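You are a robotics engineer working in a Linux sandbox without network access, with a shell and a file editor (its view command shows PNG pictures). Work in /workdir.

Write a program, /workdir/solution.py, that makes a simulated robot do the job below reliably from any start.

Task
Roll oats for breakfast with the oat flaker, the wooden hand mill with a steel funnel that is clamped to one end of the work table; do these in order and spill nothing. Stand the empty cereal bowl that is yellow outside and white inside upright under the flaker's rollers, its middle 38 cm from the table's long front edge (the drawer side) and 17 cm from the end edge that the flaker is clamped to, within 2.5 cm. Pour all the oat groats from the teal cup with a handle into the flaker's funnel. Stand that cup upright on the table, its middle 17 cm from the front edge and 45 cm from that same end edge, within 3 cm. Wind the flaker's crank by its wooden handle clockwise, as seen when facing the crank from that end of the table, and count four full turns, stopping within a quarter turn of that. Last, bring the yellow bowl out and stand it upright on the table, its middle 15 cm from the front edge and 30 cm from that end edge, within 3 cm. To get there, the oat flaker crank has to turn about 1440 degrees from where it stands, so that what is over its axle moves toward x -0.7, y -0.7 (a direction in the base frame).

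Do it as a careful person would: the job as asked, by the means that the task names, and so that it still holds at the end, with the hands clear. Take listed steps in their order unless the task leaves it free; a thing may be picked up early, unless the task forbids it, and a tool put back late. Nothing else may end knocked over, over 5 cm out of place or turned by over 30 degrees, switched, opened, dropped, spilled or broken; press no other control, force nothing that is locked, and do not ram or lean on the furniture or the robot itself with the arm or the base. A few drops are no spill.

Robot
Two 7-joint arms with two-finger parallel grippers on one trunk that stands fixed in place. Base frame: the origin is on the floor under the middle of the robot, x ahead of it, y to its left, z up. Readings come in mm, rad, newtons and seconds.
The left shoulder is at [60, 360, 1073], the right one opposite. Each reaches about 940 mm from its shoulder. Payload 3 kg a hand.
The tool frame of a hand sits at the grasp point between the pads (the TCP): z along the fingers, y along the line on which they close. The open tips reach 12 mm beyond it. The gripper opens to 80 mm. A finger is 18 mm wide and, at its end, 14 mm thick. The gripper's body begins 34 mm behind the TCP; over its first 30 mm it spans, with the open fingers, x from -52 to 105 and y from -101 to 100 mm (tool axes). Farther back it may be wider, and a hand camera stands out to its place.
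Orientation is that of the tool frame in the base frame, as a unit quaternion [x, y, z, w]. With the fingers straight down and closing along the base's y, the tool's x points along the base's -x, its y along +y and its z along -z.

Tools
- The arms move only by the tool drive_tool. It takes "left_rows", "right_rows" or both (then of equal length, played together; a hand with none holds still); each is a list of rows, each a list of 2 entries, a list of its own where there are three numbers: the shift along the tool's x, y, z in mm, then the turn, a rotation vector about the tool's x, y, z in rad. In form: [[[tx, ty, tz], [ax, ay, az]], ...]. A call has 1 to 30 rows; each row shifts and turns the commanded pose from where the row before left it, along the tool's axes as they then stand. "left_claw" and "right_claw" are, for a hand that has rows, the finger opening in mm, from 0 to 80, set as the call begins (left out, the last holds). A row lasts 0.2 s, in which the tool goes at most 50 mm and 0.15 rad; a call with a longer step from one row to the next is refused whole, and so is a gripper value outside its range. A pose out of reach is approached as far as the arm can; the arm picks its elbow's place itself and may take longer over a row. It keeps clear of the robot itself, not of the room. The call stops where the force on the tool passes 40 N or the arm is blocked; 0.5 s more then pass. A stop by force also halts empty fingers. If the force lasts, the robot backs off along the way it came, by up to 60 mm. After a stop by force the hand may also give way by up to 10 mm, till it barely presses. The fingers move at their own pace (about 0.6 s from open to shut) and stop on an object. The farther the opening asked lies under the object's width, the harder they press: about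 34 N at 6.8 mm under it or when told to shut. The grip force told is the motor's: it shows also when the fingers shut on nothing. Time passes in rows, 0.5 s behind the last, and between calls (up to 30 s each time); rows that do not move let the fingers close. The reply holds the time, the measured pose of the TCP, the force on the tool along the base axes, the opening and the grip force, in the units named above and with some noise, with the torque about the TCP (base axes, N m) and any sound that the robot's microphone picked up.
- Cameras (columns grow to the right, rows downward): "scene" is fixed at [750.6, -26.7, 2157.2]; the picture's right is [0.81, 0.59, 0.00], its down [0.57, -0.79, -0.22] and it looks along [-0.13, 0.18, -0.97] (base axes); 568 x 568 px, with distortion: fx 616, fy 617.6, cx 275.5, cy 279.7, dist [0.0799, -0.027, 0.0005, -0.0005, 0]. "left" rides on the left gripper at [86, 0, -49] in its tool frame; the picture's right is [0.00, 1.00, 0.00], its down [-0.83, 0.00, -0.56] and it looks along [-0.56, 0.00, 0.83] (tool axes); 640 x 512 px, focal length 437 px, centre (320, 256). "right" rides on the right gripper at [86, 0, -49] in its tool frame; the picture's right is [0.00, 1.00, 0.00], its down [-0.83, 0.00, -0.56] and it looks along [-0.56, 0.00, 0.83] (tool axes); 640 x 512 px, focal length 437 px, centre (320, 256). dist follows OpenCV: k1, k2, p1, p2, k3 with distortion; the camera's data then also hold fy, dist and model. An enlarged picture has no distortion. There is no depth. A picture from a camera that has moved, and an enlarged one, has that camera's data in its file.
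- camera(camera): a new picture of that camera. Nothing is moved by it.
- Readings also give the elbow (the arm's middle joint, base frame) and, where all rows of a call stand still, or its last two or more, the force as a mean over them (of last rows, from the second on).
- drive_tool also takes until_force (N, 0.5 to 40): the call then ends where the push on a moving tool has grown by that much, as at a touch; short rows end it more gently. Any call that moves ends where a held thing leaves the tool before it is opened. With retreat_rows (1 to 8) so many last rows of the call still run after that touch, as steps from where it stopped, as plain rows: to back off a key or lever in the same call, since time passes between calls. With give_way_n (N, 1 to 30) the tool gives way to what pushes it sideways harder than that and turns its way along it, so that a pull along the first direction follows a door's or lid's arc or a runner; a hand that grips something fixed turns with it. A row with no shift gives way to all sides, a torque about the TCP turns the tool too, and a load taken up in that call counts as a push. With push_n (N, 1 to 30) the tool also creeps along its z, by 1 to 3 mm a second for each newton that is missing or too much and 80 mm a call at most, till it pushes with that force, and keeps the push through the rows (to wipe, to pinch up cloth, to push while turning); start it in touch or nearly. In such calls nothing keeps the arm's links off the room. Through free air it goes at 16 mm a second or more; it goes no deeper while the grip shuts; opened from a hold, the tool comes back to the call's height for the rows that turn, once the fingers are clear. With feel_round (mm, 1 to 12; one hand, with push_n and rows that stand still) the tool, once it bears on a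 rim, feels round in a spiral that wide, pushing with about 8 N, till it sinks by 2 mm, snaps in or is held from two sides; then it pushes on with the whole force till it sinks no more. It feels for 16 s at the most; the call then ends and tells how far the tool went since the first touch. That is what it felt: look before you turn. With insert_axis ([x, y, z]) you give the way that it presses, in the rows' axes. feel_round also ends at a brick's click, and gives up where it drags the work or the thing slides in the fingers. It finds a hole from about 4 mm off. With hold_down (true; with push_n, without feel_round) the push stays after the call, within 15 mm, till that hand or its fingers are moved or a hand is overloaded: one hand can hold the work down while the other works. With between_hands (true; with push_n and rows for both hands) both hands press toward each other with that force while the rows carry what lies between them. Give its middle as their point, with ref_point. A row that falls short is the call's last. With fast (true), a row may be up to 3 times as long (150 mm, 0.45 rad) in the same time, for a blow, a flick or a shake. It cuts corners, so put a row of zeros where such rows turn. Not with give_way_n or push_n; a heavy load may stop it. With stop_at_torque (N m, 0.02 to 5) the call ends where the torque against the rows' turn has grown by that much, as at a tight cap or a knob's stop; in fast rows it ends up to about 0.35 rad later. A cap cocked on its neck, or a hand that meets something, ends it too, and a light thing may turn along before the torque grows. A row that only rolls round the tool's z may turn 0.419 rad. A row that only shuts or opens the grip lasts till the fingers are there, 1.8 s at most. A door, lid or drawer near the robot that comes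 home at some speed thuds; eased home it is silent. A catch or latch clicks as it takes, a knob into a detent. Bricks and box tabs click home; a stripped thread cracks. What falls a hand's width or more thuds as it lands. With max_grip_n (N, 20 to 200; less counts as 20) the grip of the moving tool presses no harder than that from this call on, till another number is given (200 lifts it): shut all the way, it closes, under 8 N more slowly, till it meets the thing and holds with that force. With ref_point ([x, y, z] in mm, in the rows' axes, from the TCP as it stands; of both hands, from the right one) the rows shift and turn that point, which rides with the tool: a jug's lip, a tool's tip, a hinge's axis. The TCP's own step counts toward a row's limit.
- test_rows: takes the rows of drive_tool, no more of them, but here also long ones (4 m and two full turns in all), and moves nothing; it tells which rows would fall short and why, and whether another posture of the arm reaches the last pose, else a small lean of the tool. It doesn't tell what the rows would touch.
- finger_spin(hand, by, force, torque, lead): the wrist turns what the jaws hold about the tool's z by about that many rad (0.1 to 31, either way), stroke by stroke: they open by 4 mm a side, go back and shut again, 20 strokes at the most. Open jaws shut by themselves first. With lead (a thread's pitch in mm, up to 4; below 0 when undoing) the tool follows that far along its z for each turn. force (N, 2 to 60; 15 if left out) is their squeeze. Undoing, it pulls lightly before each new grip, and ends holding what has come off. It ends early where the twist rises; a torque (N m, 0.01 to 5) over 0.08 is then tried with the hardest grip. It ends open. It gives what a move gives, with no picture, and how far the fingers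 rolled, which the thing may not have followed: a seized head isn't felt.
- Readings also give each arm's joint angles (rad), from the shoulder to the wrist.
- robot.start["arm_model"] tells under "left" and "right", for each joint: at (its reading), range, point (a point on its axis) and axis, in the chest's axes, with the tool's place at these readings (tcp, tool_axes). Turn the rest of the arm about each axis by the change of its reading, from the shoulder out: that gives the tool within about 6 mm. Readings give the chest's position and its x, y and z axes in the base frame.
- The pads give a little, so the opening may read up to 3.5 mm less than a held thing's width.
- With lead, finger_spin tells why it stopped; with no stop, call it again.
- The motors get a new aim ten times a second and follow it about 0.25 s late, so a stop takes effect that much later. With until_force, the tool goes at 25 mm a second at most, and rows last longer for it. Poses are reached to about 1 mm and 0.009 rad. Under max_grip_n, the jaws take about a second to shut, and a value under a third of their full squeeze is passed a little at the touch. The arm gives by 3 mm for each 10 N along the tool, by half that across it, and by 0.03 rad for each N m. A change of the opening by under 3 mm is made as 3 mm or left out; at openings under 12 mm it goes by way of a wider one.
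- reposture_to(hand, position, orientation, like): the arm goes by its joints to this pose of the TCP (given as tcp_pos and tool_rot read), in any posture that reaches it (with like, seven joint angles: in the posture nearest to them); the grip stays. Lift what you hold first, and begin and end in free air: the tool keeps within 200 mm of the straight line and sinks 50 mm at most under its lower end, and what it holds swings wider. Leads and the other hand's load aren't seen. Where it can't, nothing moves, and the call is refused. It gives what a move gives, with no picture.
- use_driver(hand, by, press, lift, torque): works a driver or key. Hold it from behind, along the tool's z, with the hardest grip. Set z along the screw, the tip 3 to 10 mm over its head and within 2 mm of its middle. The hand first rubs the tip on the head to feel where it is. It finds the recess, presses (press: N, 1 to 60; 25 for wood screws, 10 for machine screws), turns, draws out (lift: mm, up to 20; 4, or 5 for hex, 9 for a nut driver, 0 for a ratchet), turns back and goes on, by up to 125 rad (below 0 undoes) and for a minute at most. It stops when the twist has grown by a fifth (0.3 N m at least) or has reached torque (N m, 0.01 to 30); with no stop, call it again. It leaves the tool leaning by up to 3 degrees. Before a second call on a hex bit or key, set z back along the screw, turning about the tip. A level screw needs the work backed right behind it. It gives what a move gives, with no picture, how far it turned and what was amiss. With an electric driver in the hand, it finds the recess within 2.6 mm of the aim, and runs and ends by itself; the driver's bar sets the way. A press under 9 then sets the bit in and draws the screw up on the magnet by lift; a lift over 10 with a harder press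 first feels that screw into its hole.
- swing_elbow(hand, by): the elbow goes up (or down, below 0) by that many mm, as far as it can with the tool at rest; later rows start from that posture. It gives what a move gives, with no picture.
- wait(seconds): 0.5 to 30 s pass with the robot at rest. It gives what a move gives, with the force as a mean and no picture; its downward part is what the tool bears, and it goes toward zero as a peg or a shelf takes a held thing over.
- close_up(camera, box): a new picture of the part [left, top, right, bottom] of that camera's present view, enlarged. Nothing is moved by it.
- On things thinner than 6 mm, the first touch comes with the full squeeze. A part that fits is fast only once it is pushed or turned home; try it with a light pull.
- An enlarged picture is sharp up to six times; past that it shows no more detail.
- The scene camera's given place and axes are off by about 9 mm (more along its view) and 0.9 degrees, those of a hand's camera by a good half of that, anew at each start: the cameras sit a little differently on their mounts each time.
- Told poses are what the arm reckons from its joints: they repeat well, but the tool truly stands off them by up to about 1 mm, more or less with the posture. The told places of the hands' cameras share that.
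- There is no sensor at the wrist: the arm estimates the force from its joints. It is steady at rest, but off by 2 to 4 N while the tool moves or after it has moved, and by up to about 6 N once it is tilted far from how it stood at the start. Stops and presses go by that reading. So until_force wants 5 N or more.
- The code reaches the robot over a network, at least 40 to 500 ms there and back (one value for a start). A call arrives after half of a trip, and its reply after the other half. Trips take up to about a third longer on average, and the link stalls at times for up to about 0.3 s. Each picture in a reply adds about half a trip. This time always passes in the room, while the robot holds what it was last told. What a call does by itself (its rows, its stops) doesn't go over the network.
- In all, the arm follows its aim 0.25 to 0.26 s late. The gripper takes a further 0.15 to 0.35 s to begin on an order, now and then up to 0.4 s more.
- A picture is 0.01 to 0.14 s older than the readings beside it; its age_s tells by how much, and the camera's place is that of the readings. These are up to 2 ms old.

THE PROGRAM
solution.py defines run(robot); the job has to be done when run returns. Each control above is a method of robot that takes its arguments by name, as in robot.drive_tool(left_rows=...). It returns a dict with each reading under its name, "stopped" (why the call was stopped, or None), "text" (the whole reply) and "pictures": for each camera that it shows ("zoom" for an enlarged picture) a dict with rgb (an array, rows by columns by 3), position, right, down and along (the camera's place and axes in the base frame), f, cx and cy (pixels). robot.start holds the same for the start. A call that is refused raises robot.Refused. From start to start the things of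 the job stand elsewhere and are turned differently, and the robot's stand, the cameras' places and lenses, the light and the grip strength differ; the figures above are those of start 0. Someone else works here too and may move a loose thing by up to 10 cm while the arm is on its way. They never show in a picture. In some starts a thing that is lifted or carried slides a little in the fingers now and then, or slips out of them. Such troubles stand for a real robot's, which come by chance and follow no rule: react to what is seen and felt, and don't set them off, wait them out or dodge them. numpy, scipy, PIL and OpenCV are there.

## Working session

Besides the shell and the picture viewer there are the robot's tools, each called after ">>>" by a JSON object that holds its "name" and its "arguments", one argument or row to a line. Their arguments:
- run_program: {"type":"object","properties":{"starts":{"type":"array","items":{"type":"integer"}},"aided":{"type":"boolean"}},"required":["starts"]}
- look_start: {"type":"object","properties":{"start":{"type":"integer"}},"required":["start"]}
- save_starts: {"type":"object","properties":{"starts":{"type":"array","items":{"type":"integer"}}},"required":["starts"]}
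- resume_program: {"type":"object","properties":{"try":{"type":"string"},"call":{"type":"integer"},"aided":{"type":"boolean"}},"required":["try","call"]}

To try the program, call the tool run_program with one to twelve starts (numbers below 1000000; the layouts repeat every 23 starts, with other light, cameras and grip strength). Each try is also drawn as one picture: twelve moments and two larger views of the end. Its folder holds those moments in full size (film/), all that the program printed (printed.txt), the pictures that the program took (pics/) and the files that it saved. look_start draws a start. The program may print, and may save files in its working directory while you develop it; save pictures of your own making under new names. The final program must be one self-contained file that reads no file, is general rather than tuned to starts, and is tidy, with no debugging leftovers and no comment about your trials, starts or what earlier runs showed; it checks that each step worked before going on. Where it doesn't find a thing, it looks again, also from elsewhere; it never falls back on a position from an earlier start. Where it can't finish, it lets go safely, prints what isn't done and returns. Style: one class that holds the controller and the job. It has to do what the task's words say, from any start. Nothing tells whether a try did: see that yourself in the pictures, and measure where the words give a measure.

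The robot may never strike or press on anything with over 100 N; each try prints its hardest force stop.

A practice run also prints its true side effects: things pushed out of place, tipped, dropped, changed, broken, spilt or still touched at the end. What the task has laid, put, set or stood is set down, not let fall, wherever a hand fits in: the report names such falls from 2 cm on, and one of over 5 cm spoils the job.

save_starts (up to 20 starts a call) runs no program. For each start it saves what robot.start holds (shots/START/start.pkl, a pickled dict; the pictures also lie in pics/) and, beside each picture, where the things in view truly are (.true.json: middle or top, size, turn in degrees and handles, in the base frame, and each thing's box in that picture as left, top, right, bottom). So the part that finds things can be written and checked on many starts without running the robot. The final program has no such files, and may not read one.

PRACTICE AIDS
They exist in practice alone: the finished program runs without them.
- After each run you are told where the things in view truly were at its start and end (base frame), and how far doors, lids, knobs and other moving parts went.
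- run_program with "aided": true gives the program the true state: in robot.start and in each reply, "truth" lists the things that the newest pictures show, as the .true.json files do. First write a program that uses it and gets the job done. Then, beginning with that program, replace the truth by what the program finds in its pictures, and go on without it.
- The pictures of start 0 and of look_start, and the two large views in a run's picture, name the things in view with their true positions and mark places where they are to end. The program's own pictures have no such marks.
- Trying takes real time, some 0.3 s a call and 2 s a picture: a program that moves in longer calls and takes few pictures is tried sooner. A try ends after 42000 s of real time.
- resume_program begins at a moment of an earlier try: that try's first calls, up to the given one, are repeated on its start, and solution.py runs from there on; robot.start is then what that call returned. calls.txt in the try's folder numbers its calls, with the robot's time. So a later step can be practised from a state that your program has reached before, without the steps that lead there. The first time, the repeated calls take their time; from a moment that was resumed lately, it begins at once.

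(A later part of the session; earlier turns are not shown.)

View /tmp/m.png

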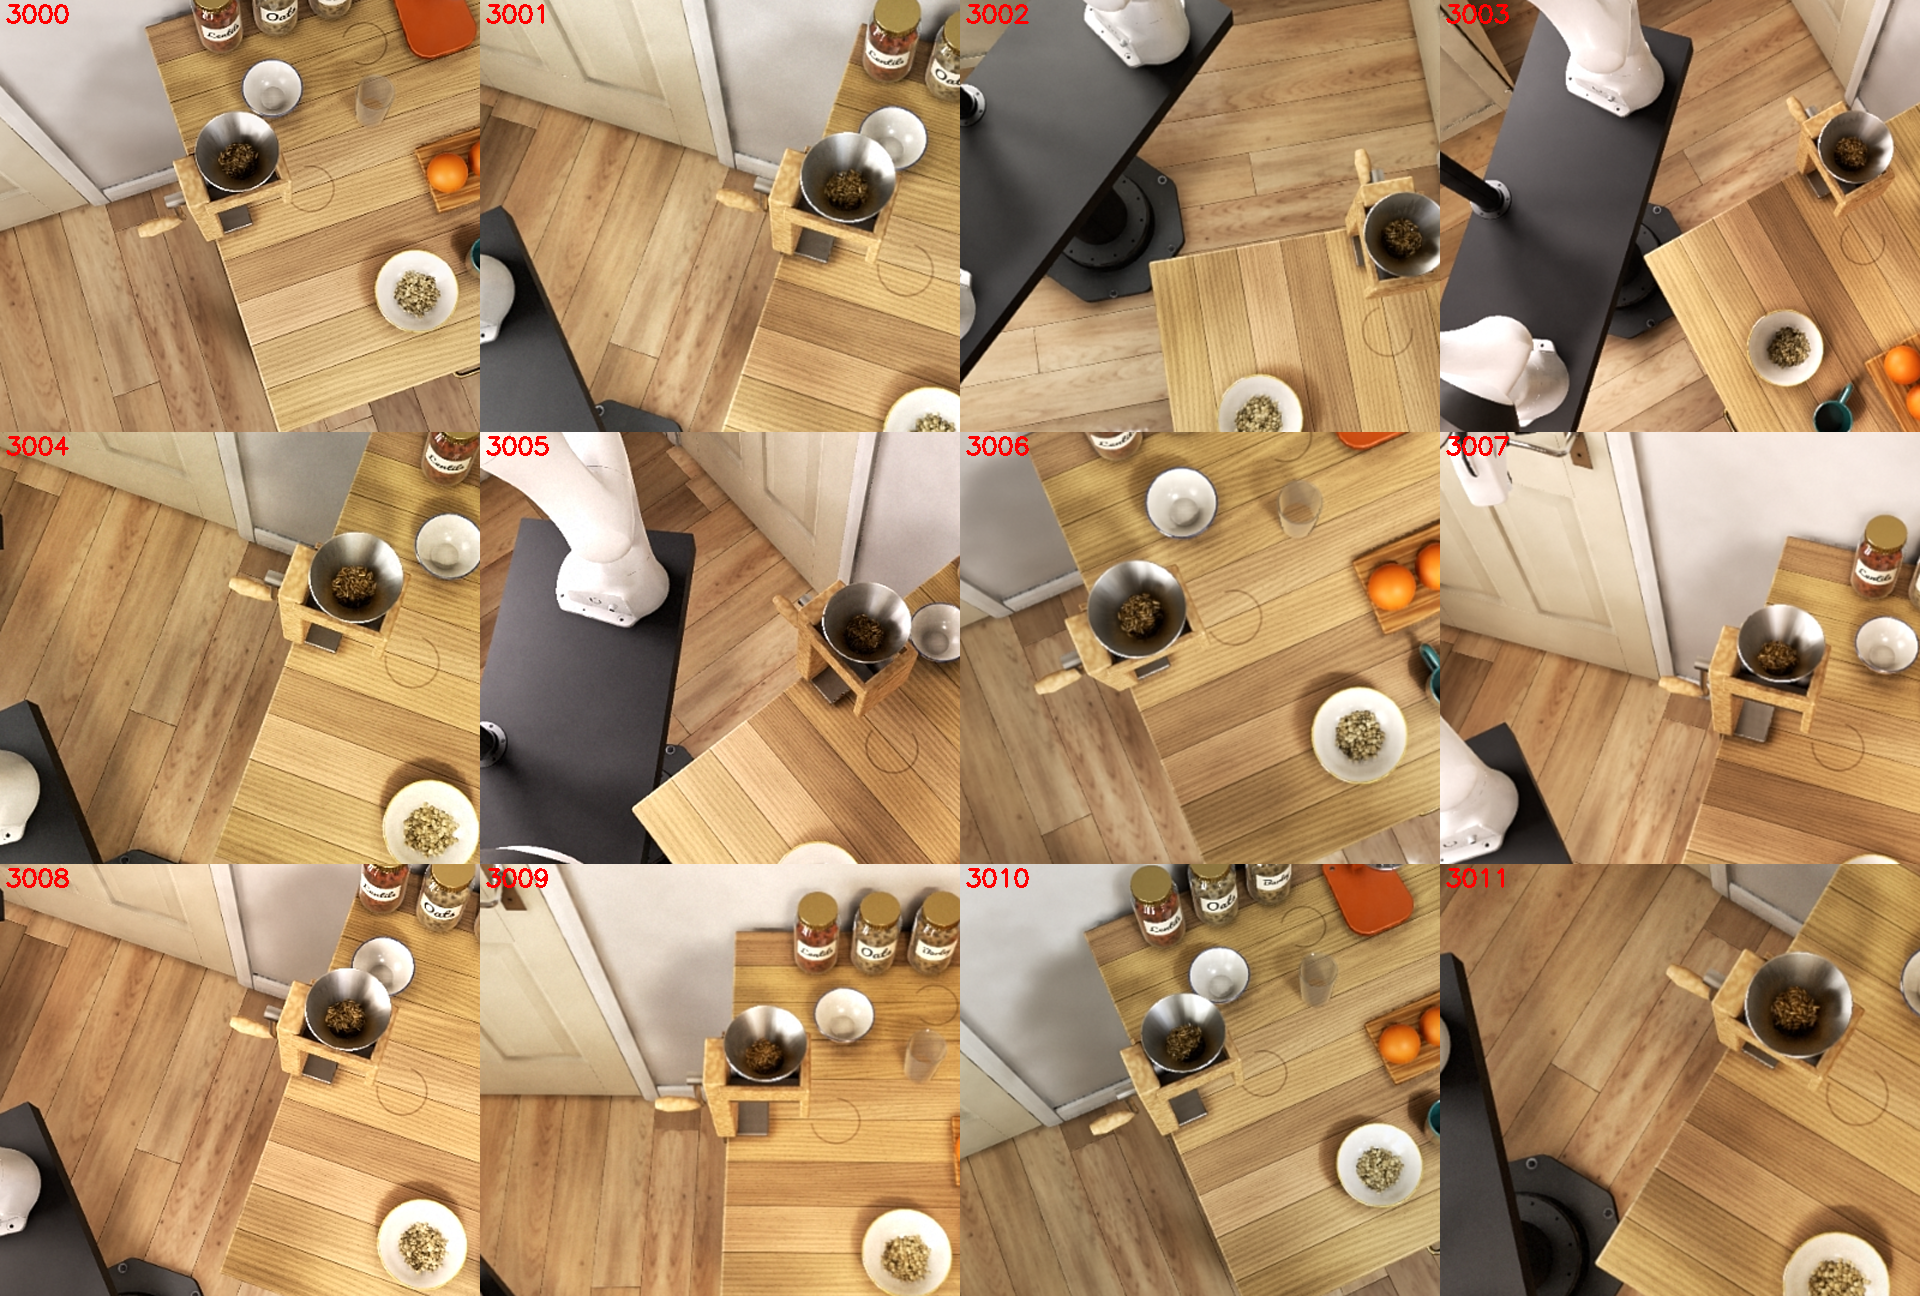

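```bash
cd /workdir && cmp solution.py /tmp/solution_v24.py && echo same && wc -l solution.py && ls -d */ | tail -30 && ls tries 2>/dev/null | tail -20
```

```text
same
1472 solution.py
dev/
pics/
runs/
shots/
start0/
```

```bash
cd /workdir && cat /tmp/meas.py; echo ------; cat /tmp/ends.py; echo -----; cat dev/brief.py
```

```text
import numpy as np,sys
u=np.array([1,-1])/2**.5; v=np.array([1,1])/2**.5
for line in sys.stdin:
    s,hx,hy,bx,by,cx,cy,yaw=map(float,line.split())
    O=np.array([hx,hy])-80*u-400*v; f=lambda p:np.array([(p-O)@u,(p-O)@v])
    b=f(np.array([bx,by])); c=f(np.array([cx,cy])); a=np.radians(yaw+225); ax=c-23.5*np.array([np.cos(a),np.sin(a)])
    print(int(s),'bowl off %.0f'%np.hypot(*(b-[300,150])),'cup outline-middle off %.0f'%np.hypot(*(c-[450,170])),'cup axis off %.0f'%np.hypot(*(ax-[450,170])))
------
import glob,sys,json,numpy as np,cv2
from PIL import Image
ims=[]
for d in sorted(glob.glob(f'/workdir/runs/{sys.argv[1]}_*')):
    f=sorted(glob.glob(d+'/pics/*_scene.png'))[-1]; im=np.array(Image.open(f).convert('RGB'))
    im=cv2.resize(im[60:420,20:420],(480,432),interpolation=cv2.INTER_CUBIC); cv2.putText(im,d[-4:],(5,22),0,.8,(255,0,0),2); ims.append(im)
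while len(ims)%4: ims.append(ims[0]*0)
Image.fromarray(np.vstack([np.hstack(ims[i:i+4]) for i in range(0,len(ims),4)])).save('/tmp/m.png')
-----
import sys,re,glob,numpy as np
# anomalies of runs
for d in sorted(glob.glob('/workdir/runs/'+sys.argv[1]+'_*'),key=lambda d:int(d.split('start')[-1])):
    L=open(d+'/dev.txt').read().split('\n'); print('==',d.split('/')[-1],L[-2]); mx={}
    for l in L:
        m=re.search(r'TRUE(\(old\))? \[(.*?)\] h(\S+) t(\S+) ERR \[(.*?)\]',l)
        if m:
            e=np.array(m[5].split(),float); tilt=float(m[4]); w=l.split()
            key=w[2]+' '+(w[3] if w[2]=='held' else 'scene' if w[3]=='scene' else 'hand')
            if not m[1]: mx[key]=max(mx.get(key,0),round(float(np.linalg.norm(e)),1))
            if ' False ' in l or (not m[1] and np.linalg.norm(e)>(14 if 'scene' in key else 7)) or tilt>7: print('  ',l[:170])
        elif re.search('False|SLID|LOST|MOVED|POSTURE|REFUSED|TRAVEL|SHORT|NOT|stops so|None|left the|fell|thud|sound|heard|Stopped',l) or ('groats' in l and not l.endswith('0.000')): print('  ',l[:210])
    print('   max',mx, 'plans',[' '.join(l.split()[3:6]).replace("'",'').replace('(','').replace(',','') for l in L if ' plan ' in l])
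```

```bash
cd /workdir && ls runs | grep '^041' && ls runs/041_start3006 && for d in runs/041_*; do echo "== $d $(wc -l < $d/calls.txt)"; cat $d/printed.txt; done; head -30 runs/041_start3006/calls.txt
```

```text
041_start3000
041_start3001
041_start3002
041_start3003
041_start3004
041_start3005
041_start3006
041_start3007
041_start3008
041_start3009
041_start3010
041_start3011
calls.txt
film
film.png
pics
printed.txt
solution.py
== runs/041_start3000 300
Done: the oats are rolled, and the cup and the bowl stand at their places.
== runs/041_start3001 249
Done: the oats are rolled, and the cup and the bowl stand at their places.
== runs/041_start3002 248
Done: the oats are rolled, and the cup and the bowl stand at their places.
== runs/041_start3003 233
Done: the oats are rolled, and the cup and the bowl stand at their places.
== runs/041_start3004 262
Done: the oats are rolled, and the cup and the bowl stand at their places.
== runs/041_start3005 254
Done: the oats are rolled, and the cup and the bowl stand at their places.
== runs/041_start3006 267
Done: the oats are rolled, and the cup and the bowl stand at their places.
== runs/041_start3007 232
Done: the oats are rolled, and the cup and the bowl stand at their places.
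== runs/041_start3008 249
Done: the oats are rolled, and the cup and the bowl stand at their places.
== runs/041_start3009 231
Done: the oats are rolled, and the cup and the bowl stand at their places.
== runs/041_start3010 254
Done: the oats are rolled, and the cup and the bowl stand at their places.
== runs/041_start3011 231
Done: the oats are rolled, and the cup and the bowl stand at their places.
1 2.3 s drive_tool
2 2.4 s camera
3 4.1 s drive_tool
4 4.2 s camera
5 4.8 s camera
6 7.1 s drive_tool
7 7.2 s camera
8 9.1 s drive_tool
9 9.2 s camera
10 9.9 s camera
11 11.9 s reposture_to
12 13.7 s reposture_to
13 15.8 s reposture_to
14 15.9 s camera
15 17.9 s reposture_to
16 19.9 s reposture_to
17 20.0 s camera
18 22.1 s reposture_to
19 22.3 s camera
20 25.0 s reposture_to
21 30.7 s reposture_to
22 30.8 s camera
23 33.7 s reposture_to
24 33.8 s camera
25 42.2 s drive_tool
26 44.2 s reposture_to
27 46.1 s reposture_to
28 46.2 s camera
29 48.0 s drive_tool
30 48.1 s camera
```

```bash
cd /workdir && sed -n 1,520p solution.py
```

```text
"""Roll oats with the oat flaker: bowl under it, pour, set the cup down, crank, bowl out.

Lengths are in mm. Unless said otherwise, places are in the table's frame: its origin is the
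corner of the top where the front edge meets the flaker's end, u runs along the front edge,
v towards the back and z up. A pose is a 4 x 4 matrix.
"""
from contextlib import suppress
from itertools import chain, product

import cv2
import numpy as np
from numpy.linalg import inv, norm
from scipy.optimize import least_squares
from scipy.spatial.transform import Rotation

U, V, UP = np.eye(3)
DEG = np.pi / 180
HANDS = ("right", "left")

# The job. The bowl's first place is (170, 380) within 25: half of that tolerance goes to standing
# it nearer to the flaker, so that the flakes fall well inside its rim.
BOWL_UNDER_ROLLERS = np.array([159.0, 384.0, 0.0])
CUP_PLACE = np.array([450.0, 170.0, 0.0])
BOWL_PLACE = np.array([300.0, 150.0, 0.0])
CRANK_TURNS = 4
TABLE_HEADING = -45 * DEG           # of u, about: over the axle the crank is to move along -v

# Sizes of the things. The flaker's are taken from the point of the table under its funnel.
TABLE_HEIGHT, TABLE_THICKNESS = 900.0, 44.0
FLAKER_SEAT = np.array([80.0, 400.0, 0.0])
FUNNEL_RADIUS, FUNNEL_TOP = 59.0, 302.0
CRANK_CENTRE = np.array([-160.0, 0.0, 175.0])       # of the circle that the handle's middle runs on
CRANK_RADIUS = 100.0
HUB_FACE, HUB_RADIUS = np.array([-125.0, 0.0, 174.0]), 11.8
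RADIUS = {"bowl": 70.7, "cup": 34.3}
HEIGHT = {"bowl": 59.5, "cup": 70.0}
BOWL_WHITE, CUP_MOUTH = 68.5, 31.5                   # radii inside the rims
BOWL_WALL_SLANT, CUP_WALL_SLANT = 26 * DEG, 5 * DEG
CUP_MIDDLE = np.array([10.0, 0.0, 0.0])              # between its axis and the middle of its outline
CUP_HANDLE = np.array([[42, 0, 60], [56, 0, 60], [68, 0, 56], [74, 0, 44], [71, 0, 30],
                       [58, 0, 20], [42, 0, 15]], float)

# Obstacles, as low corner and high corner.
FLAKER_BOXES = [([-90, -46, 0], [-57, 46, 250]), ([-90, -50, 135], [66, 50, 245]),
                ([-100, -38, -120], [0, 38, 12]), ([-60, -60, 245], [60, 60, 262])]
TABLE_BOX = ([0, 0, -900], [1900, 800, 0])
ROOM_BOXES = [([395, 272, 0], [1900, 500, 16]),          # the table's middle and back, with other things
              ([398, 298, 0], [1900, 500, 55]), ([710, 265, 0], [1900, 500, 55]),
              ([312, 462, 0], [1900, 800, 130]), ([0, 515, 0], [400, 800, 130]), ([0, 640, 0], [400, 800, 220]),
              ([400, 560, 0], [1900, 800, 600]),
              ([20, 570, 600], [1900, 800, 1500]), ([220, 620, 470], [1900, 800, 600]),    # the shelves
              ([-2000, 800, -900], [2000, 900, 1500]),   # the wall
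              ([-2000, 745, 0], [-80, 800, 250]),        # the door's handle
              ([-2000, -2000, -900], [2000, 800, -160])]   # all that is as low as the robot's trunk
BACK_ROW = 520.0                                         # behind this stand other things, also other bowls
WORK_MIDDLE = np.array([300.0, 200.0, 0.0])              # of the free part of the table
FREE_PLACES = [np.array([u, v, 0.0]) for u in (120, 210, 300) for v in (105, 195)]

# The hand, in its tool frame. The balls cover the left one; the right one is its mirror image.
CAMERA = np.array([[0, -0.8268, -0.5625, 86], [1, 0, 0, 0], [0, -0.5625, 0.8268, -49], [0, 0, 0, 1]])
PAD_SIDE, PAD_THICKNESS, PAD_HEEL, PAD_TIP = 8.0, 9.8, -4.0, 11.3
HAND_BALLS = np.array(
    [[0, y, -55, 22] for y in range(-80, 81, 20)] + [[0, y, -72, 31] for y in (-60, -30, 0, 30, 60)]
    + [[x, y, z, 9] for x in (-11, 11) for y in (-93, 93) for z in (-42, -64, -86)]
    + [[-35, 0, -52, 20], [-35, 0, -72, 20], [93, 0, -57, 24], [55, 0, -75, 12]]
    + [[0, 60, -125, 34], [-15, -60, -95, 14], [-15, -88, -95, 12]]
    + [[0, 0, z, 52] for z in (-135, -180, -235)], float)

# Seeing.
WOOD_COLOUR = np.array([1.23, 1.0, 0.64])                # of the table's top
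GOOD_FIT, POOR_FIT = 0.68, 0.44                          # shares of a thing's edges that lie where they should

# Planning.
CARRY_HEIGHT = 35.0
STANDOFF = 100.0
MIN_CLEARANCE, GOOD_CLEARANCE = 6.0, 35.0
ROUTES = ((0, CARRY_HEIGHT, 0), (0.2, CARRY_HEIGHT, 80), (0.2, CARRY_HEIGHT, -80),
          (2.5, 110, 0))                                 # cost, height and bend of a carry
OPENING = {"bowl": 36.0, "cup": 80.0, "crank": 50.0}
WIDTH = {"bowl": 7.0, "cup": 67.0, "crank": 27.0}        # between the fingers that hold it
SHUT = {"bowl": 0.0, "cup": 57.0, "crank": 0.0}          # the full squeeze, without crossing a lost cup's rim
LIP_SHORT = 15.0                                         # of the funnel's middle
POUR_TILT = 125 * DEG
MOST_SLIDE = 7.0                                         # of a cup that is still poured from
STROKE = 60 * DEG                                        # of the crank, between two grips
CRANK_SLANTS = np.array([35, 45, 55, 65]) * DEG          # of the fingers to its handle
EASY = 4.0                                               # the cost of a plan that is good enough
ATTEMPTS = 7
REST = np.array([-0.25, -0.6, 0, 1.7, 0, 2.0, -0.6])     # drawn in and turned outwards, the hand high
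STILL = [[0, 0, 0], [0, 0, 0]]


def shift(offset):
    """The pose that only shifts."""
    result = np.eye(4)
    result[:3, 3] = offset
    return result


def turn(axis, angle=1.0):
    """The pose that only turns, by the rotation vector axis * angle."""
    result = np.eye(4)
    result[:3, :3] = Rotation.from_rotvec(np.multiply(axis, angle)).as_matrix()
    return result


def aim(place, z, x):
    """The pose at a place whose z axis is given and whose x axis is as near to x as can be."""
    z = z / norm(z)
    x = x - z * (x @ z)
    x = x / norm(x)
    result = shift(place)
    result[:3, :3] = np.column_stack([x, np.cross(z, x), z])
    return result


def apply(pose, points):
    """Points moved by a pose; with several poses, one set of points for each."""
    if pose.ndim == 2:
        return points @ pose[:3, :3].T + pose[:3, 3]
    return points @ pose[:, :3, :3].transpose(0, 2, 1) + pose[:, None, :3, 3]


def level(angle):
    """Level unit vectors with these headings."""
    return np.stack([np.cos(angle), np.sin(angle), np.zeros_like(angle, float)], -1)


def heading(vector):
    return np.arctan2(vector[1], vector[0])


def wrap(angle):
    return (angle + np.pi) % (2 * np.pi) - np.pi


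def apart(kind, pose, other):
    """How far two poses of a standing thing differ: in place, or for the cup at its handle."""
    spin = abs(wrap(heading(pose[:, 0]) - heading(other[:, 0]))) if kind == "cup" else 0
    return max(norm((pose - other)[:3, 3]), 50 * spin)


def upright(pose):
    """The pose stood upright on the table, with its place and heading kept."""
    return shift(pose[:3, 3] * [1, 1, 0]) @ turn(UP, heading(pose[:, 0]))


def lying(place, facing, side):
    """The pose of the cup on its side, its mouth facing one way and its handle resting to one side."""
    return (shift(place + UP * 33.3) @ turn(UP, facing) @ turn(V, 90 * DEG - CUP_WALL_SLANT)
            @ turn(UP, side * 71 * DEG) @ shift(-UP * HEIGHT["cup"] / 2))


def stands(pose):
    return pose[2, 2] > 0.7


def steps_between(starts, ends, step, swing):
    """Poses along the straight ways from starts to ends, in equally many steps for all."""
    spin = Rotation.from_matrix(starts[:, :3, :3].transpose(0, 2, 1) @ ends[:, :3, :3]).as_rotvec()
    travel = ends[:, :3, 3] - starts[:, :3, 3]
    count = int(np.ceil(max(norm(travel, axis=1).max() / step, norm(spin, axis=1).max() / swing, 1)))
    each = Rotation.from_rotvec(spin / count).as_matrix()
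    poses = starts
    for _ in range(count):
        poses = poses.copy()
        poses[:, :3, :3] = poses[:, :3, :3] @ each
        poses[:, :3, 3] += travel / count
        yield poses


def grid(reach, step, dimensions=2):
    """Offsets within reach, evenly spaced over the first two or all three axes."""
    line = np.arange(-int(reach / step), int(reach / step) + 1) * step
    return np.stack(np.meshgrid(line, line, line if dimensions == 3 else [0.0]), -1).reshape(-1, 3)


def share(scores, least):
    """The mean of the scores that are not NaN, counting at least the share least of them all."""
    return np.nansum(scores, -1) / np.maximum(np.isfinite(scores).sum(-1), least * scores.shape[-1])


def smooth_round(scores):
    """Scores for angles all round, each evened out with its neighbours."""
    return np.convolve(np.tile(scores, 3), np.hanning(9) / 4, "same")[len(scores):-len(scores)]


def spots_at(kind, place):
    """The poses in which a thing may stand with its middle at a place, each with a cost. The cup's
    middle lies a little towards its handle, which is to keep out of the bowl's way."""
    if kind == "bowl":
        return [(0, shift(place) @ turn(UP, angle * DEG)) for angle in range(0, 360, 30)]
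    return [(0, shift(place) @ turn(UP, angle * DEG) @ shift(-CUP_MIDDLE)) for angle in range(-120, 121, 20)]


def lifting_way(low, high):
    """Poses of the cup on its way from the table to a pose over the funnel, round the flaker's head."""
    away = (low - high)[:3, 3] * [1, 1, 0]
    spin = wrap(heading(high[:, 0]) - heading(low[:, 0]))
    beside = high[:3, 3] + away * min(1, 190 / max(norm(away), 1))
    return [shift(UP * max(low[2, 3], 90)) @ upright(low),
            shift(beside) @ turn(UP, heading(low[:, 0]) + 0.8 * spin), high]


def distances(points, boxes, cylinders=()):
    """From each point to the nearest of these boxes and upright cylinders."""
    x, y, z = np.moveaxis(points.astype(np.float32), -1, 0)
    square = np.full(x.shape, np.inf, np.float32)
    for box in boxes:
        square = np.minimum(square, sum(np.maximum(np.maximum(low - at, at - high), 0) ** 2
                                        for low, high, at in zip(*box, (x, y, z))))
    for cx, cy, radius, bottom, top in cylinders:
        square = np.minimum(square, np.maximum(np.hypot(x - cx, y - cy) - radius, 0) ** 2
                            + np.maximum(np.maximum(bottom - z, z - top), 0) ** 2)
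    return np.sqrt(square)


def thing_balls(kind):
    """Balls (middle, radius) that cover the bowl's or the cup's outline, in its own frame."""
    ring = level(np.arange(12) * 30 * DEG)
    rim = np.c_[ring * (RADIUS[kind] - 3) + UP * (HEIGHT[kind] - 3), np.full(12, 5)]
    foot = np.c_[ring[::2] * 26 + UP * 5, np.full(6, 6)]
    if kind == "bowl":
        return np.vstack([rim, foot, np.c_[ring * 50 + UP * 28, np.full(12, 6)]])
    return np.vstack([rim, foot, np.c_[CUP_HANDLE, np.full(len(CUP_HANDLE), 7)]])


class OatRoller:
    """The controller of both arms, and the job."""

    def __init__(self, robot):
        self.robot = robot
        self.state = dict(robot.start)
        self.chest = shift(robot.start["chest position"])
        self.chest[:3, :3] = np.transpose(robot.start["chest axes"])
        self.arms = {hand: self.arm_model(robot.start["arm_model"][hand]) for hand in HANDS}
        self.command = {hand: self.read_pose(hand) for hand in HANDS}      # in the base frame
        self.table = shift([300, 0, TABLE_HEIGHT]) @ turn(UP, TABLE_HEADING)   # ahead, till it is seen
        self.flaker = FLAKER_SEAT.copy()
        self.mounts = {name: np.eye(4) for name in ("scene",) + HANDS}     # the cameras' errors
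        self.gains = dict.fromkeys(self.mounts, np.ones(3))                # against their colour casts
        self.things = {}                # poses of the bowl and the cup where they stand
        self.from_afar = {}             # and where the scene's camera last showed them
        self.held = None                # hand, kind and the thing's pose in the tool frame
        self.shunned = {hand: [] for hand in HANDS}                        # postures that led nowhere
        self.crank_angle = 0.0          # from hanging down, in the way that it is to be wound
        self.random = np.random.default_rng(0)

    # ---- The arms' geometry ----

    @staticmethod
    def arm_model(told):
        """Each joint as a twist matrix, with the arm's other data as arrays."""
        arm = {key: np.array(told[key], float) for key in ("at", "range", "point", "axis")}
        arm["axis"] /= norm(arm["axis"], axis=1, keepdims=True)
        arm["twist"] = np.zeros((7, 4, 4))
        for twist, axis, point in zip(arm["twist"], arm["axis"], arm["point"]):
            twist[:3, :3] = np.cross(np.eye(3), axis)
            twist[:3, 3] = np.cross(point, axis)
        x, _, z = np.array(told["tool_axes"])
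        arm["tool"] = aim(told["tcp"], z, x)
        return arm

    def forward(self, hand, joints):
        """For each posture: the tool's pose, and the joints' points and axes."""
        arm = self.arms[hand]
        link = inv(self.table) @ self.chest
        angles = (joints - arm["at"]).T[:, :, None, None]
        points, axes = [], []
        for angle, twist, axis, point in zip(angles, arm["twist"], arm["axis"], arm["point"]):
            link = link @ (np.eye(4) + np.sin(angle) * twist + (1 - np.cos(angle)) * (twist @ twist))
            points.append(link[:, :3, :3] @ point + link[:, :3, 3])
            axes.append(link[:, :3, :3] @ axis)
        return link @ arm["tool"], np.stack(points, 1), np.stack(axes, 1)

    def track(self, hand, joints, targets, rounds, damping=1e-5):
        """Postures that reach the targets by the least joint motion, as the arm itself moves,
        and by how much they miss."""
        low, high = self.arms[hand]["range"].T
        for done in range(rounds + 1):
            tool, points, axes = self.forward(hand, joints)
            twist = np.cross(tool[:, :3, :3], targets[:, :3, :3], axis=1).sum(2) / 2
            error = np.c_[(targets - tool)[:, :3, 3] / 1000, twist]
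            if done == rounds:
                return joints, norm((targets - tool)[:, :3] * [100, 100, 100, 1], axis=(1, 2))
            jacobian = np.concatenate([np.cross(axes, tool[:, None, :3, 3] - points) / 1000, axes], 2)
            square = jacobian.transpose(0, 2, 1) @ jacobian + damping * np.eye(6)
            step = (jacobian @ np.linalg.solve(square, error[..., None]))[..., 0]
            step /= np.maximum(1, np.abs(step).max(1, keepdims=True) / 0.4)
            joints = np.clip(joints + step, low, high)

    def body(self, hand, joints, opening=80.0, load=None):
        """Balls that cover the arm, the hand and its load: middles for each posture, and radii."""
        tool, points, axes = self.forward(hand, joints)
        shoulder, upper, elbow, wrist = (points[:, index] for index in (0, 2, 3, 4))
        forearm = axes[:, 4] * np.sign(((wrist - elbow) * axes[:, 4]).sum(1, keepdims=True))
        links = [(shoulder + upper) / 2, upper, elbow]
        links += [wrist - forearm * back for back in (380, 290, 200, 110)]
        links += [wrist + axes[:, 5] * side for side in (-70, 0, 70)]
        fingers = [[0, side * (opening / 2 + out), z, size]
                   for side in (-1, 1) for out, z, size in ((7, 3, 11), (13, -20, 13))]
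        balls = np.vstack([HAND_BALLS * [1, 1 if hand == "left" else -1, 1, 1], fingers])
        middles = [np.stack(links, 1), apply(tool, balls[:, :3])]
        radii = [[85] * 3, [75] * 4, [62] * 3, balls[:, 3]]
        if load is not None:
            middles.append(apply(tool, load[0]))
            radii.append(load[1])
        return np.concatenate(middles, 1), np.concatenate(radii)

    def obstacles(self, hand, ignore=()):
        """What the hand must keep off: boxes, upright cylinders, and balls on the other arm."""
        boxes = ROOM_BOXES + [self.flaker + np.array(box) for box in FLAKER_BOXES]
        axle = self.flaker + CRANK_CENTRE
        if "crank" in ignore:
            boxes.append((axle + [35, -110, -110], axle + [70, 110, 110]))
        else:
            grip = self.crank_point(self.crank_angle)
            boxes.append((np.minimum(axle, grip) - [38, 16, 16], np.maximum(axle, grip) + [70, 16, 16]))
        cylinders = [(*self.flaker[:2], FUNNEL_RADIUS + 1, 260, FUNNEL_TOP)]
        for kind, pose in self.things.items():
            if kind not in ignore:
                cylinders.append((*pose[:2, 3], RADIUS[kind] + 1, 0, HEIGHT[kind]))
                if kind == "cup":
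                    cylinders += [(*apply(pose, U * out)[:2], 12, 0, 66) for out in (48, 70)]
        other = HANDS[1 - HANDS.index(hand)]
        middles, radii = self.body(other, self.joints(other)[None])
        tool, points, axes = (part[0] for part in self.forward(other, self.joints(other)[None]))
        foot = points[1] + np.vstack([np.outer((-65, 0, 65), axes[1]), np.outer((-90, -180), UP)])
        balls = np.vstack([np.c_[middles[0], radii + 15][radii > 50], np.c_[foot, [62] * 5], [*tool[:3, 3], 130]])
        return np.array(boxes, np.float32), np.array(cylinders, np.float32), balls

    def clearance(self, hand, joints, obstacles, opening=80.0, load=None):
        """For each posture, the least gap to the obstacles and to the arm's own foot."""
        middles, radii = self.body(hand, joints, opening, load)
        boxes, cylinders, balls = obstacles
        gap = distances(middles, boxes, cylinders)
        large = radii > 20
        to_other = norm(middles[:, large, None] - balls[:, :3], axis=3) - balls[:, 3]
        gap[:, large] = np.minimum(gap[:, large], to_other.min(2))
        sx, sy, sz = self.shoulder(hand)
        gap[:, 6:] = np.minimum(gap[:, 6:], distances(middles[:, 6:], (), [(sx, sy, 0, -900, sz)]) - 110)
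        own = len(radii) - (0 if load is None else len(load[1]))
        over_table = distances(middles[:, :own], [TABLE_BOX]) - radii[:own]
        return np.minimum((gap - radii).min(1), 1.5 * over_table.min(1))

    def strain(self, hand, joints, gap):
        """How poor postures are: near a joint's end, stretched, folded or near an obstacle."""
        low, high = self.arms[hand]["range"].T
        room = np.minimum(joints - low, high - joints)
        cost = (np.maximum(0.5 - room, 0) ** 2).sum(1) * 10
        cost += np.maximum(1.05 - joints[:, 3], 0) ** 2 * 12 + np.maximum(joints[:, 5] - 2.2, 0) ** 2 * 5
        cost += np.maximum(np.abs(joints[:, [0, 2, 4]]) - 1.3, 0).sum(1) * 0.3
        cost += np.maximum(1 - gap / GOOD_CLEARANCE, 0) ** 2 * 3
        possible = (room.min(1) > 0.12) & (joints[:, 3] > 0.68) & (gap > MIN_CLEARANCE)
        return np.where(possible, cost, np.inf)

    def shoulder(self, hand):
        return apply(inv(self.table) @ self.chest, self.arms[hand]["point"][0])

    def crank_point(self, angle):
        return self.flaker + CRANK_CENTRE + CRANK_RADIUS * (np.sin(angle) * V - np.cos(angle) * UP)

    # ---- Planning ----
    # A plan is a dict: its cost, the arm's first posture, the posture and the pose at which it
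    # ends so far, and whatever its stages have noted in it.

    def plans_here(self, hand, **notes):
        """The one plan that begins where the arm is."""
        return [dict(notes, hand=hand, cost=0.0, joints=self.joints(hand), pose=self.commanded(hand))]

    def plans_from(self, hand, options, opening=80.0, ignore=()):
        """Plans that begin at the options' poses, in the postures that reach them."""
        arm = self.arms[hand]
        shoulder = self.shoulder(hand)
        options = [option for option in options if norm(option["pose"][:3, 3] - shoulder) < 950]
        seeds, targets = [], []
        for option in options:
            ahead = heading(self.table[:3, :3] @ (apply(option["pose"], -200 * UP) - shoulder))
            for swivel, roll in product((-0.9, 0.0, 0.9), (-2.7, -0.8, 1.1)):
                seeds.append([ahead * arm["axis"][0, 2] + swivel, -0.1, -swivel, 1.9, 0, 1.2, roll])
                targets.append(option["pose"])
        if not seeds:
            return []
        joints, miss = self.track(hand, np.array(seeds), np.array(targets), 22, damping=1e-3)
        gap = self.clearance(hand, joints, self.obstacles(hand, ignore), opening)
        cost = np.where(miss < 2, self.strain(hand, joints, gap), np.inf)
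        cost += np.abs(joints - self.joints(hand)).sum(1) * 0.03
        cost += sum(2.5 * (norm(joints - posture, axis=1) < 0.6) for posture in self.shunned[hand])
        plans = []
        for index, option in enumerate(options):
            kept = []
            for seed in 9 * index + np.argsort(cost[9 * index:9 * index + 9]):
                if np.isfinite(cost[seed]) and all(norm(joints[seed] - other) > 0.5 for other in kept):
                    kept.append(joints[seed])
                    plans.append(dict(option, hand=hand, cost=option.get("cost", 0) + cost[seed],
                                      first=joints[seed], joints=joints[seed]))
        return sorted(plans, key=lambda plan: plan["cost"])

    def extend(self, plans, name, options, opening=80.0, carried=None, ignore=(), keep=60):
        """The best plans that go on by one stage. options(plan) yields the stage's ways, each
        as a cost, a list of tool poses (noted under the stage's name) and further notes."""
        grown = [dict(plan, **notes, **{name: way}, cost=plan["cost"] + cost, pose=way[-1], parent=index)
                 for index, plan in enumerate(plans) for cost, way, notes in options(plan)]
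        if not grown:
            return []
        hand = plans[0]["hand"]
        obstacles = self.obstacles(hand, ignore + (carried,))
        joints = np.array([plan["joints"] for plan in grown])
        ways = np.array([[plans[plan["parent"]]["pose"]] + plan[name] for plan in grown])
        worst, effort = np.zeros((2, len(grown)))
        if carried:         # a side on which it already stands close to something must not keep it there
            balls = thing_balls(carried)
            room = distances(apply(self.things[carried], balls[:, :3]), *obstacles[:2]) - balls[:, 3]
            balls = balls[room > min(MIN_CLEARANCE + 3, np.median(room) - 1)]
            grips = np.array([plan["grip"] for plan in grown])
        for leg in range(ways.shape[1] - 1):
            for targets in steps_between(ways[:, leg], ways[:, leg + 1], 35, 0.2):
                alive = np.flatnonzero(np.isfinite(worst))
                if not len(alive):
                    return []
                reached, miss = self.track(hand, joints[alive], targets[alive], 3)
                load = (apply(grips[alive], balls[:, :3]), balls[:, 3]) if carried else None
                gap = self.clearance(hand, reached, obstacles, opening, load)
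                jump = np.abs(reached - joints[alive]).max(1)
                strain = self.strain(hand, reached, gap) + np.maximum(jump - 0.3, 0) * 5
                worst[alive] = np.maximum(worst[alive], np.where(miss < 2, strain, np.inf))
                effort[alive] += jump * 0.08
                joints[alive] = reached
        for plan, cost, end in zip(grown, worst + effort, joints):
            plan.update(cost=plan["cost"] + cost, joints=end)
        grown = sorted((plan for plan in grown if np.isfinite(plan["cost"])), key=lambda plan: plan["cost"])
        children, best = {}, []
        for plan in grown:
            children[plan["parent"]] = children.get(plan["parent"], 0) + 1
            if children[plan["parent"]] <= max(3, keep // len(plans)):
                best.append(plan)
        return best[:keep]

    @staticmethod
    def grips(kind, to_tilt=False):
        """The ways to hold a thing, each as a cost and the thing's pose in the tool frame."""
        if kind == "bowl":      # a pinch of its wall, the hand leaning along the rim to keep off the flaker
            for around, lean, side in product(np.arange(0, 360, 10) * DEG, (20, 40, 50), (1, -1)):
                out = level(around)
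                down = -np.sin(BOWL_WALL_SLANT) * out - np.cos(BOWL_WALL_SLANT) * UP
                wall = out * (RADIUS["bowl"] - 2) + UP * HEIGHT["bowl"] + down * 15
                yield abs(lean - 40) / 50, inv(aim(wall, down, side * np.cross(UP, out)) @ turn(V, lean * DEG))
            return
        slopes = (20, 28, 36, 45) if to_tilt else (30, 45, 60, 75)
        for off, slope in product((0, 36, -36, 18, -18, 54, -54), slopes):
            along = np.cos(slope * DEG) * level(off * DEG) - np.sin(slope * DEG) * UP
            depth, short = np.interp(slope, (45, 75), (15, 23)), np.interp(slope, (35, 75), (7, 4))
            grasp = aim(UP * (HEIGHT["cup"] - depth) - along * short, along, UP)
            cost = 2.0 * (off % 36 > 0)       # its wall is flatter at every tenth of its round
            yield cost, inv(grasp)
            if slope > 70:
                yield cost + 0.3, inv(turn(UP, np.pi) @ grasp)

    def plan_approach(self, hand, kind, options, keep):
        """Plans that come up to the options' poses along the open fingers."""
        options = [dict(option, pose=option["pose"] @ shift(-STANDOFF * UP)) for option in options]
        return self.extend(self.plans_from(hand, options, OPENING[kind]), "approach",
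                           lambda plan: [(0, [plan["pose"] @ shift(STANDOFF * UP)], {})],
                           OPENING[kind], ignore=(kind,), keep=keep)

    def plan_pick(self, hand, kind, to_pour=False):
        """Plans that come up to a thing and grasp it."""
        options = [dict(cost=cost, grip=grip, pose=self.things[kind] @ inv(grip))
                   for cost, grip in self.grips(kind, to_pour or not stands(self.things[kind]))]
        return self.plan_approach(hand, kind, options, keep=150 if kind == "bowl" else 80)

    def plan_carry(self, plans, kind, spots):
        """Plans that go on to stand the held thing at one of the spots, and to draw the hand back."""
        def ways(plan):
            start, tool = plan["pose"] @ plan["grip"], inv(plan["grip"])
            here, facing = start[:3, 3], heading(start[:, 0])
            for cost, spot in spots:
                there, spin = spot[:3, 3], wrap(heading(spot[:, 0]) - facing)
                if here[2] > 150:
                    routes = [(0, lifting_way(spot, start)[1::-1])]
                elif not stands(start):         # its mouth comes up first, so that what is in it stays there
                    raised = turn(np.cross(start[:3, 2], UP), 25 * DEG) @ shift(-here) @ start
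                    routes = [(0, [shift(here * [1, 1, 0] + UP * 60) @ raised])]
                else:
                    aside = np.cross(UP, there - here) / max(norm(there - here), 1.0)
                    lifted = shift(UP * max(here[2], CARRY_HEIGHT)) @ upright(start)
                    routes = [(extra, [lifted, shift((here + there) / 2 * [1, 1, 0] + aside * bend + UP * height)
                                       @ turn(UP, facing + spin / 2)]) for extra, height, bend in ROUTES]
                for extra, route in routes:
                    way = route + [shift(UP * CARRY_HEIGHT) @ spot, spot]
                    yield cost + extra, [pose @ tool for pose in way], dict(spot=spot)

        plans = self.extend(plans, "carry", ways, WIDTH[kind], kind)
        return self.extend(plans, "retreat", lambda plan: [(0, [plan["pose"] @ shift(-STANDOFF * UP)], {})],
                           OPENING[kind], ignore=(kind,))

    def over_funnel(self, facing, grip):
        """The pose of the upright cup before it is tipped, a little short of the funnel's middle."""
        fingers = level(facing + heading(grip[2]))
        return shift(self.flaker - fingers * 45 + UP * (FUNNEL_TOP + 26)) @ turn(UP, facing)

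    def pouring_pose(self, facing, lip, gap, tilt):
        """The cup tilted to pour over its rim at the angle lip from its handle, gap over the funnel."""
        ahead = level(facing + lip)
        height = FUNNEL_TOP + gap + HEIGHT["cup"] * max(np.cos(tilt), 0)
        return (shift(self.flaker - ahead * LIP_SHORT + UP * height) @ turn(np.cross(UP, ahead), tilt)
                @ shift(-ahead * RADIUS["cup"] - UP * HEIGHT["cup"]) @ turn(UP, facing))

    def plan_raise(self, plans):
        """Plans that go on to bring the held cup over the funnel."""
        def ways(plan):
            start = plan["pose"] @ plan["grip"]
            for spin in np.arange(-120, 121, 15) * DEG:
                high = self.over_funnel(heading(start[:, 0]) + spin, plan["grip"])
                yield 0, [pose @ inv(plan["grip"]) for pose in lifting_way(start, high)], {}

        return self.extend(plans, "raise", ways, WIDTH["cup"], "cup", keep=500)

    def plan_tip(self, plans, tilt=POUR_TILT):
        """Plans that go on to tip the cup over the funnel, clear of its handle, and to right it."""
```

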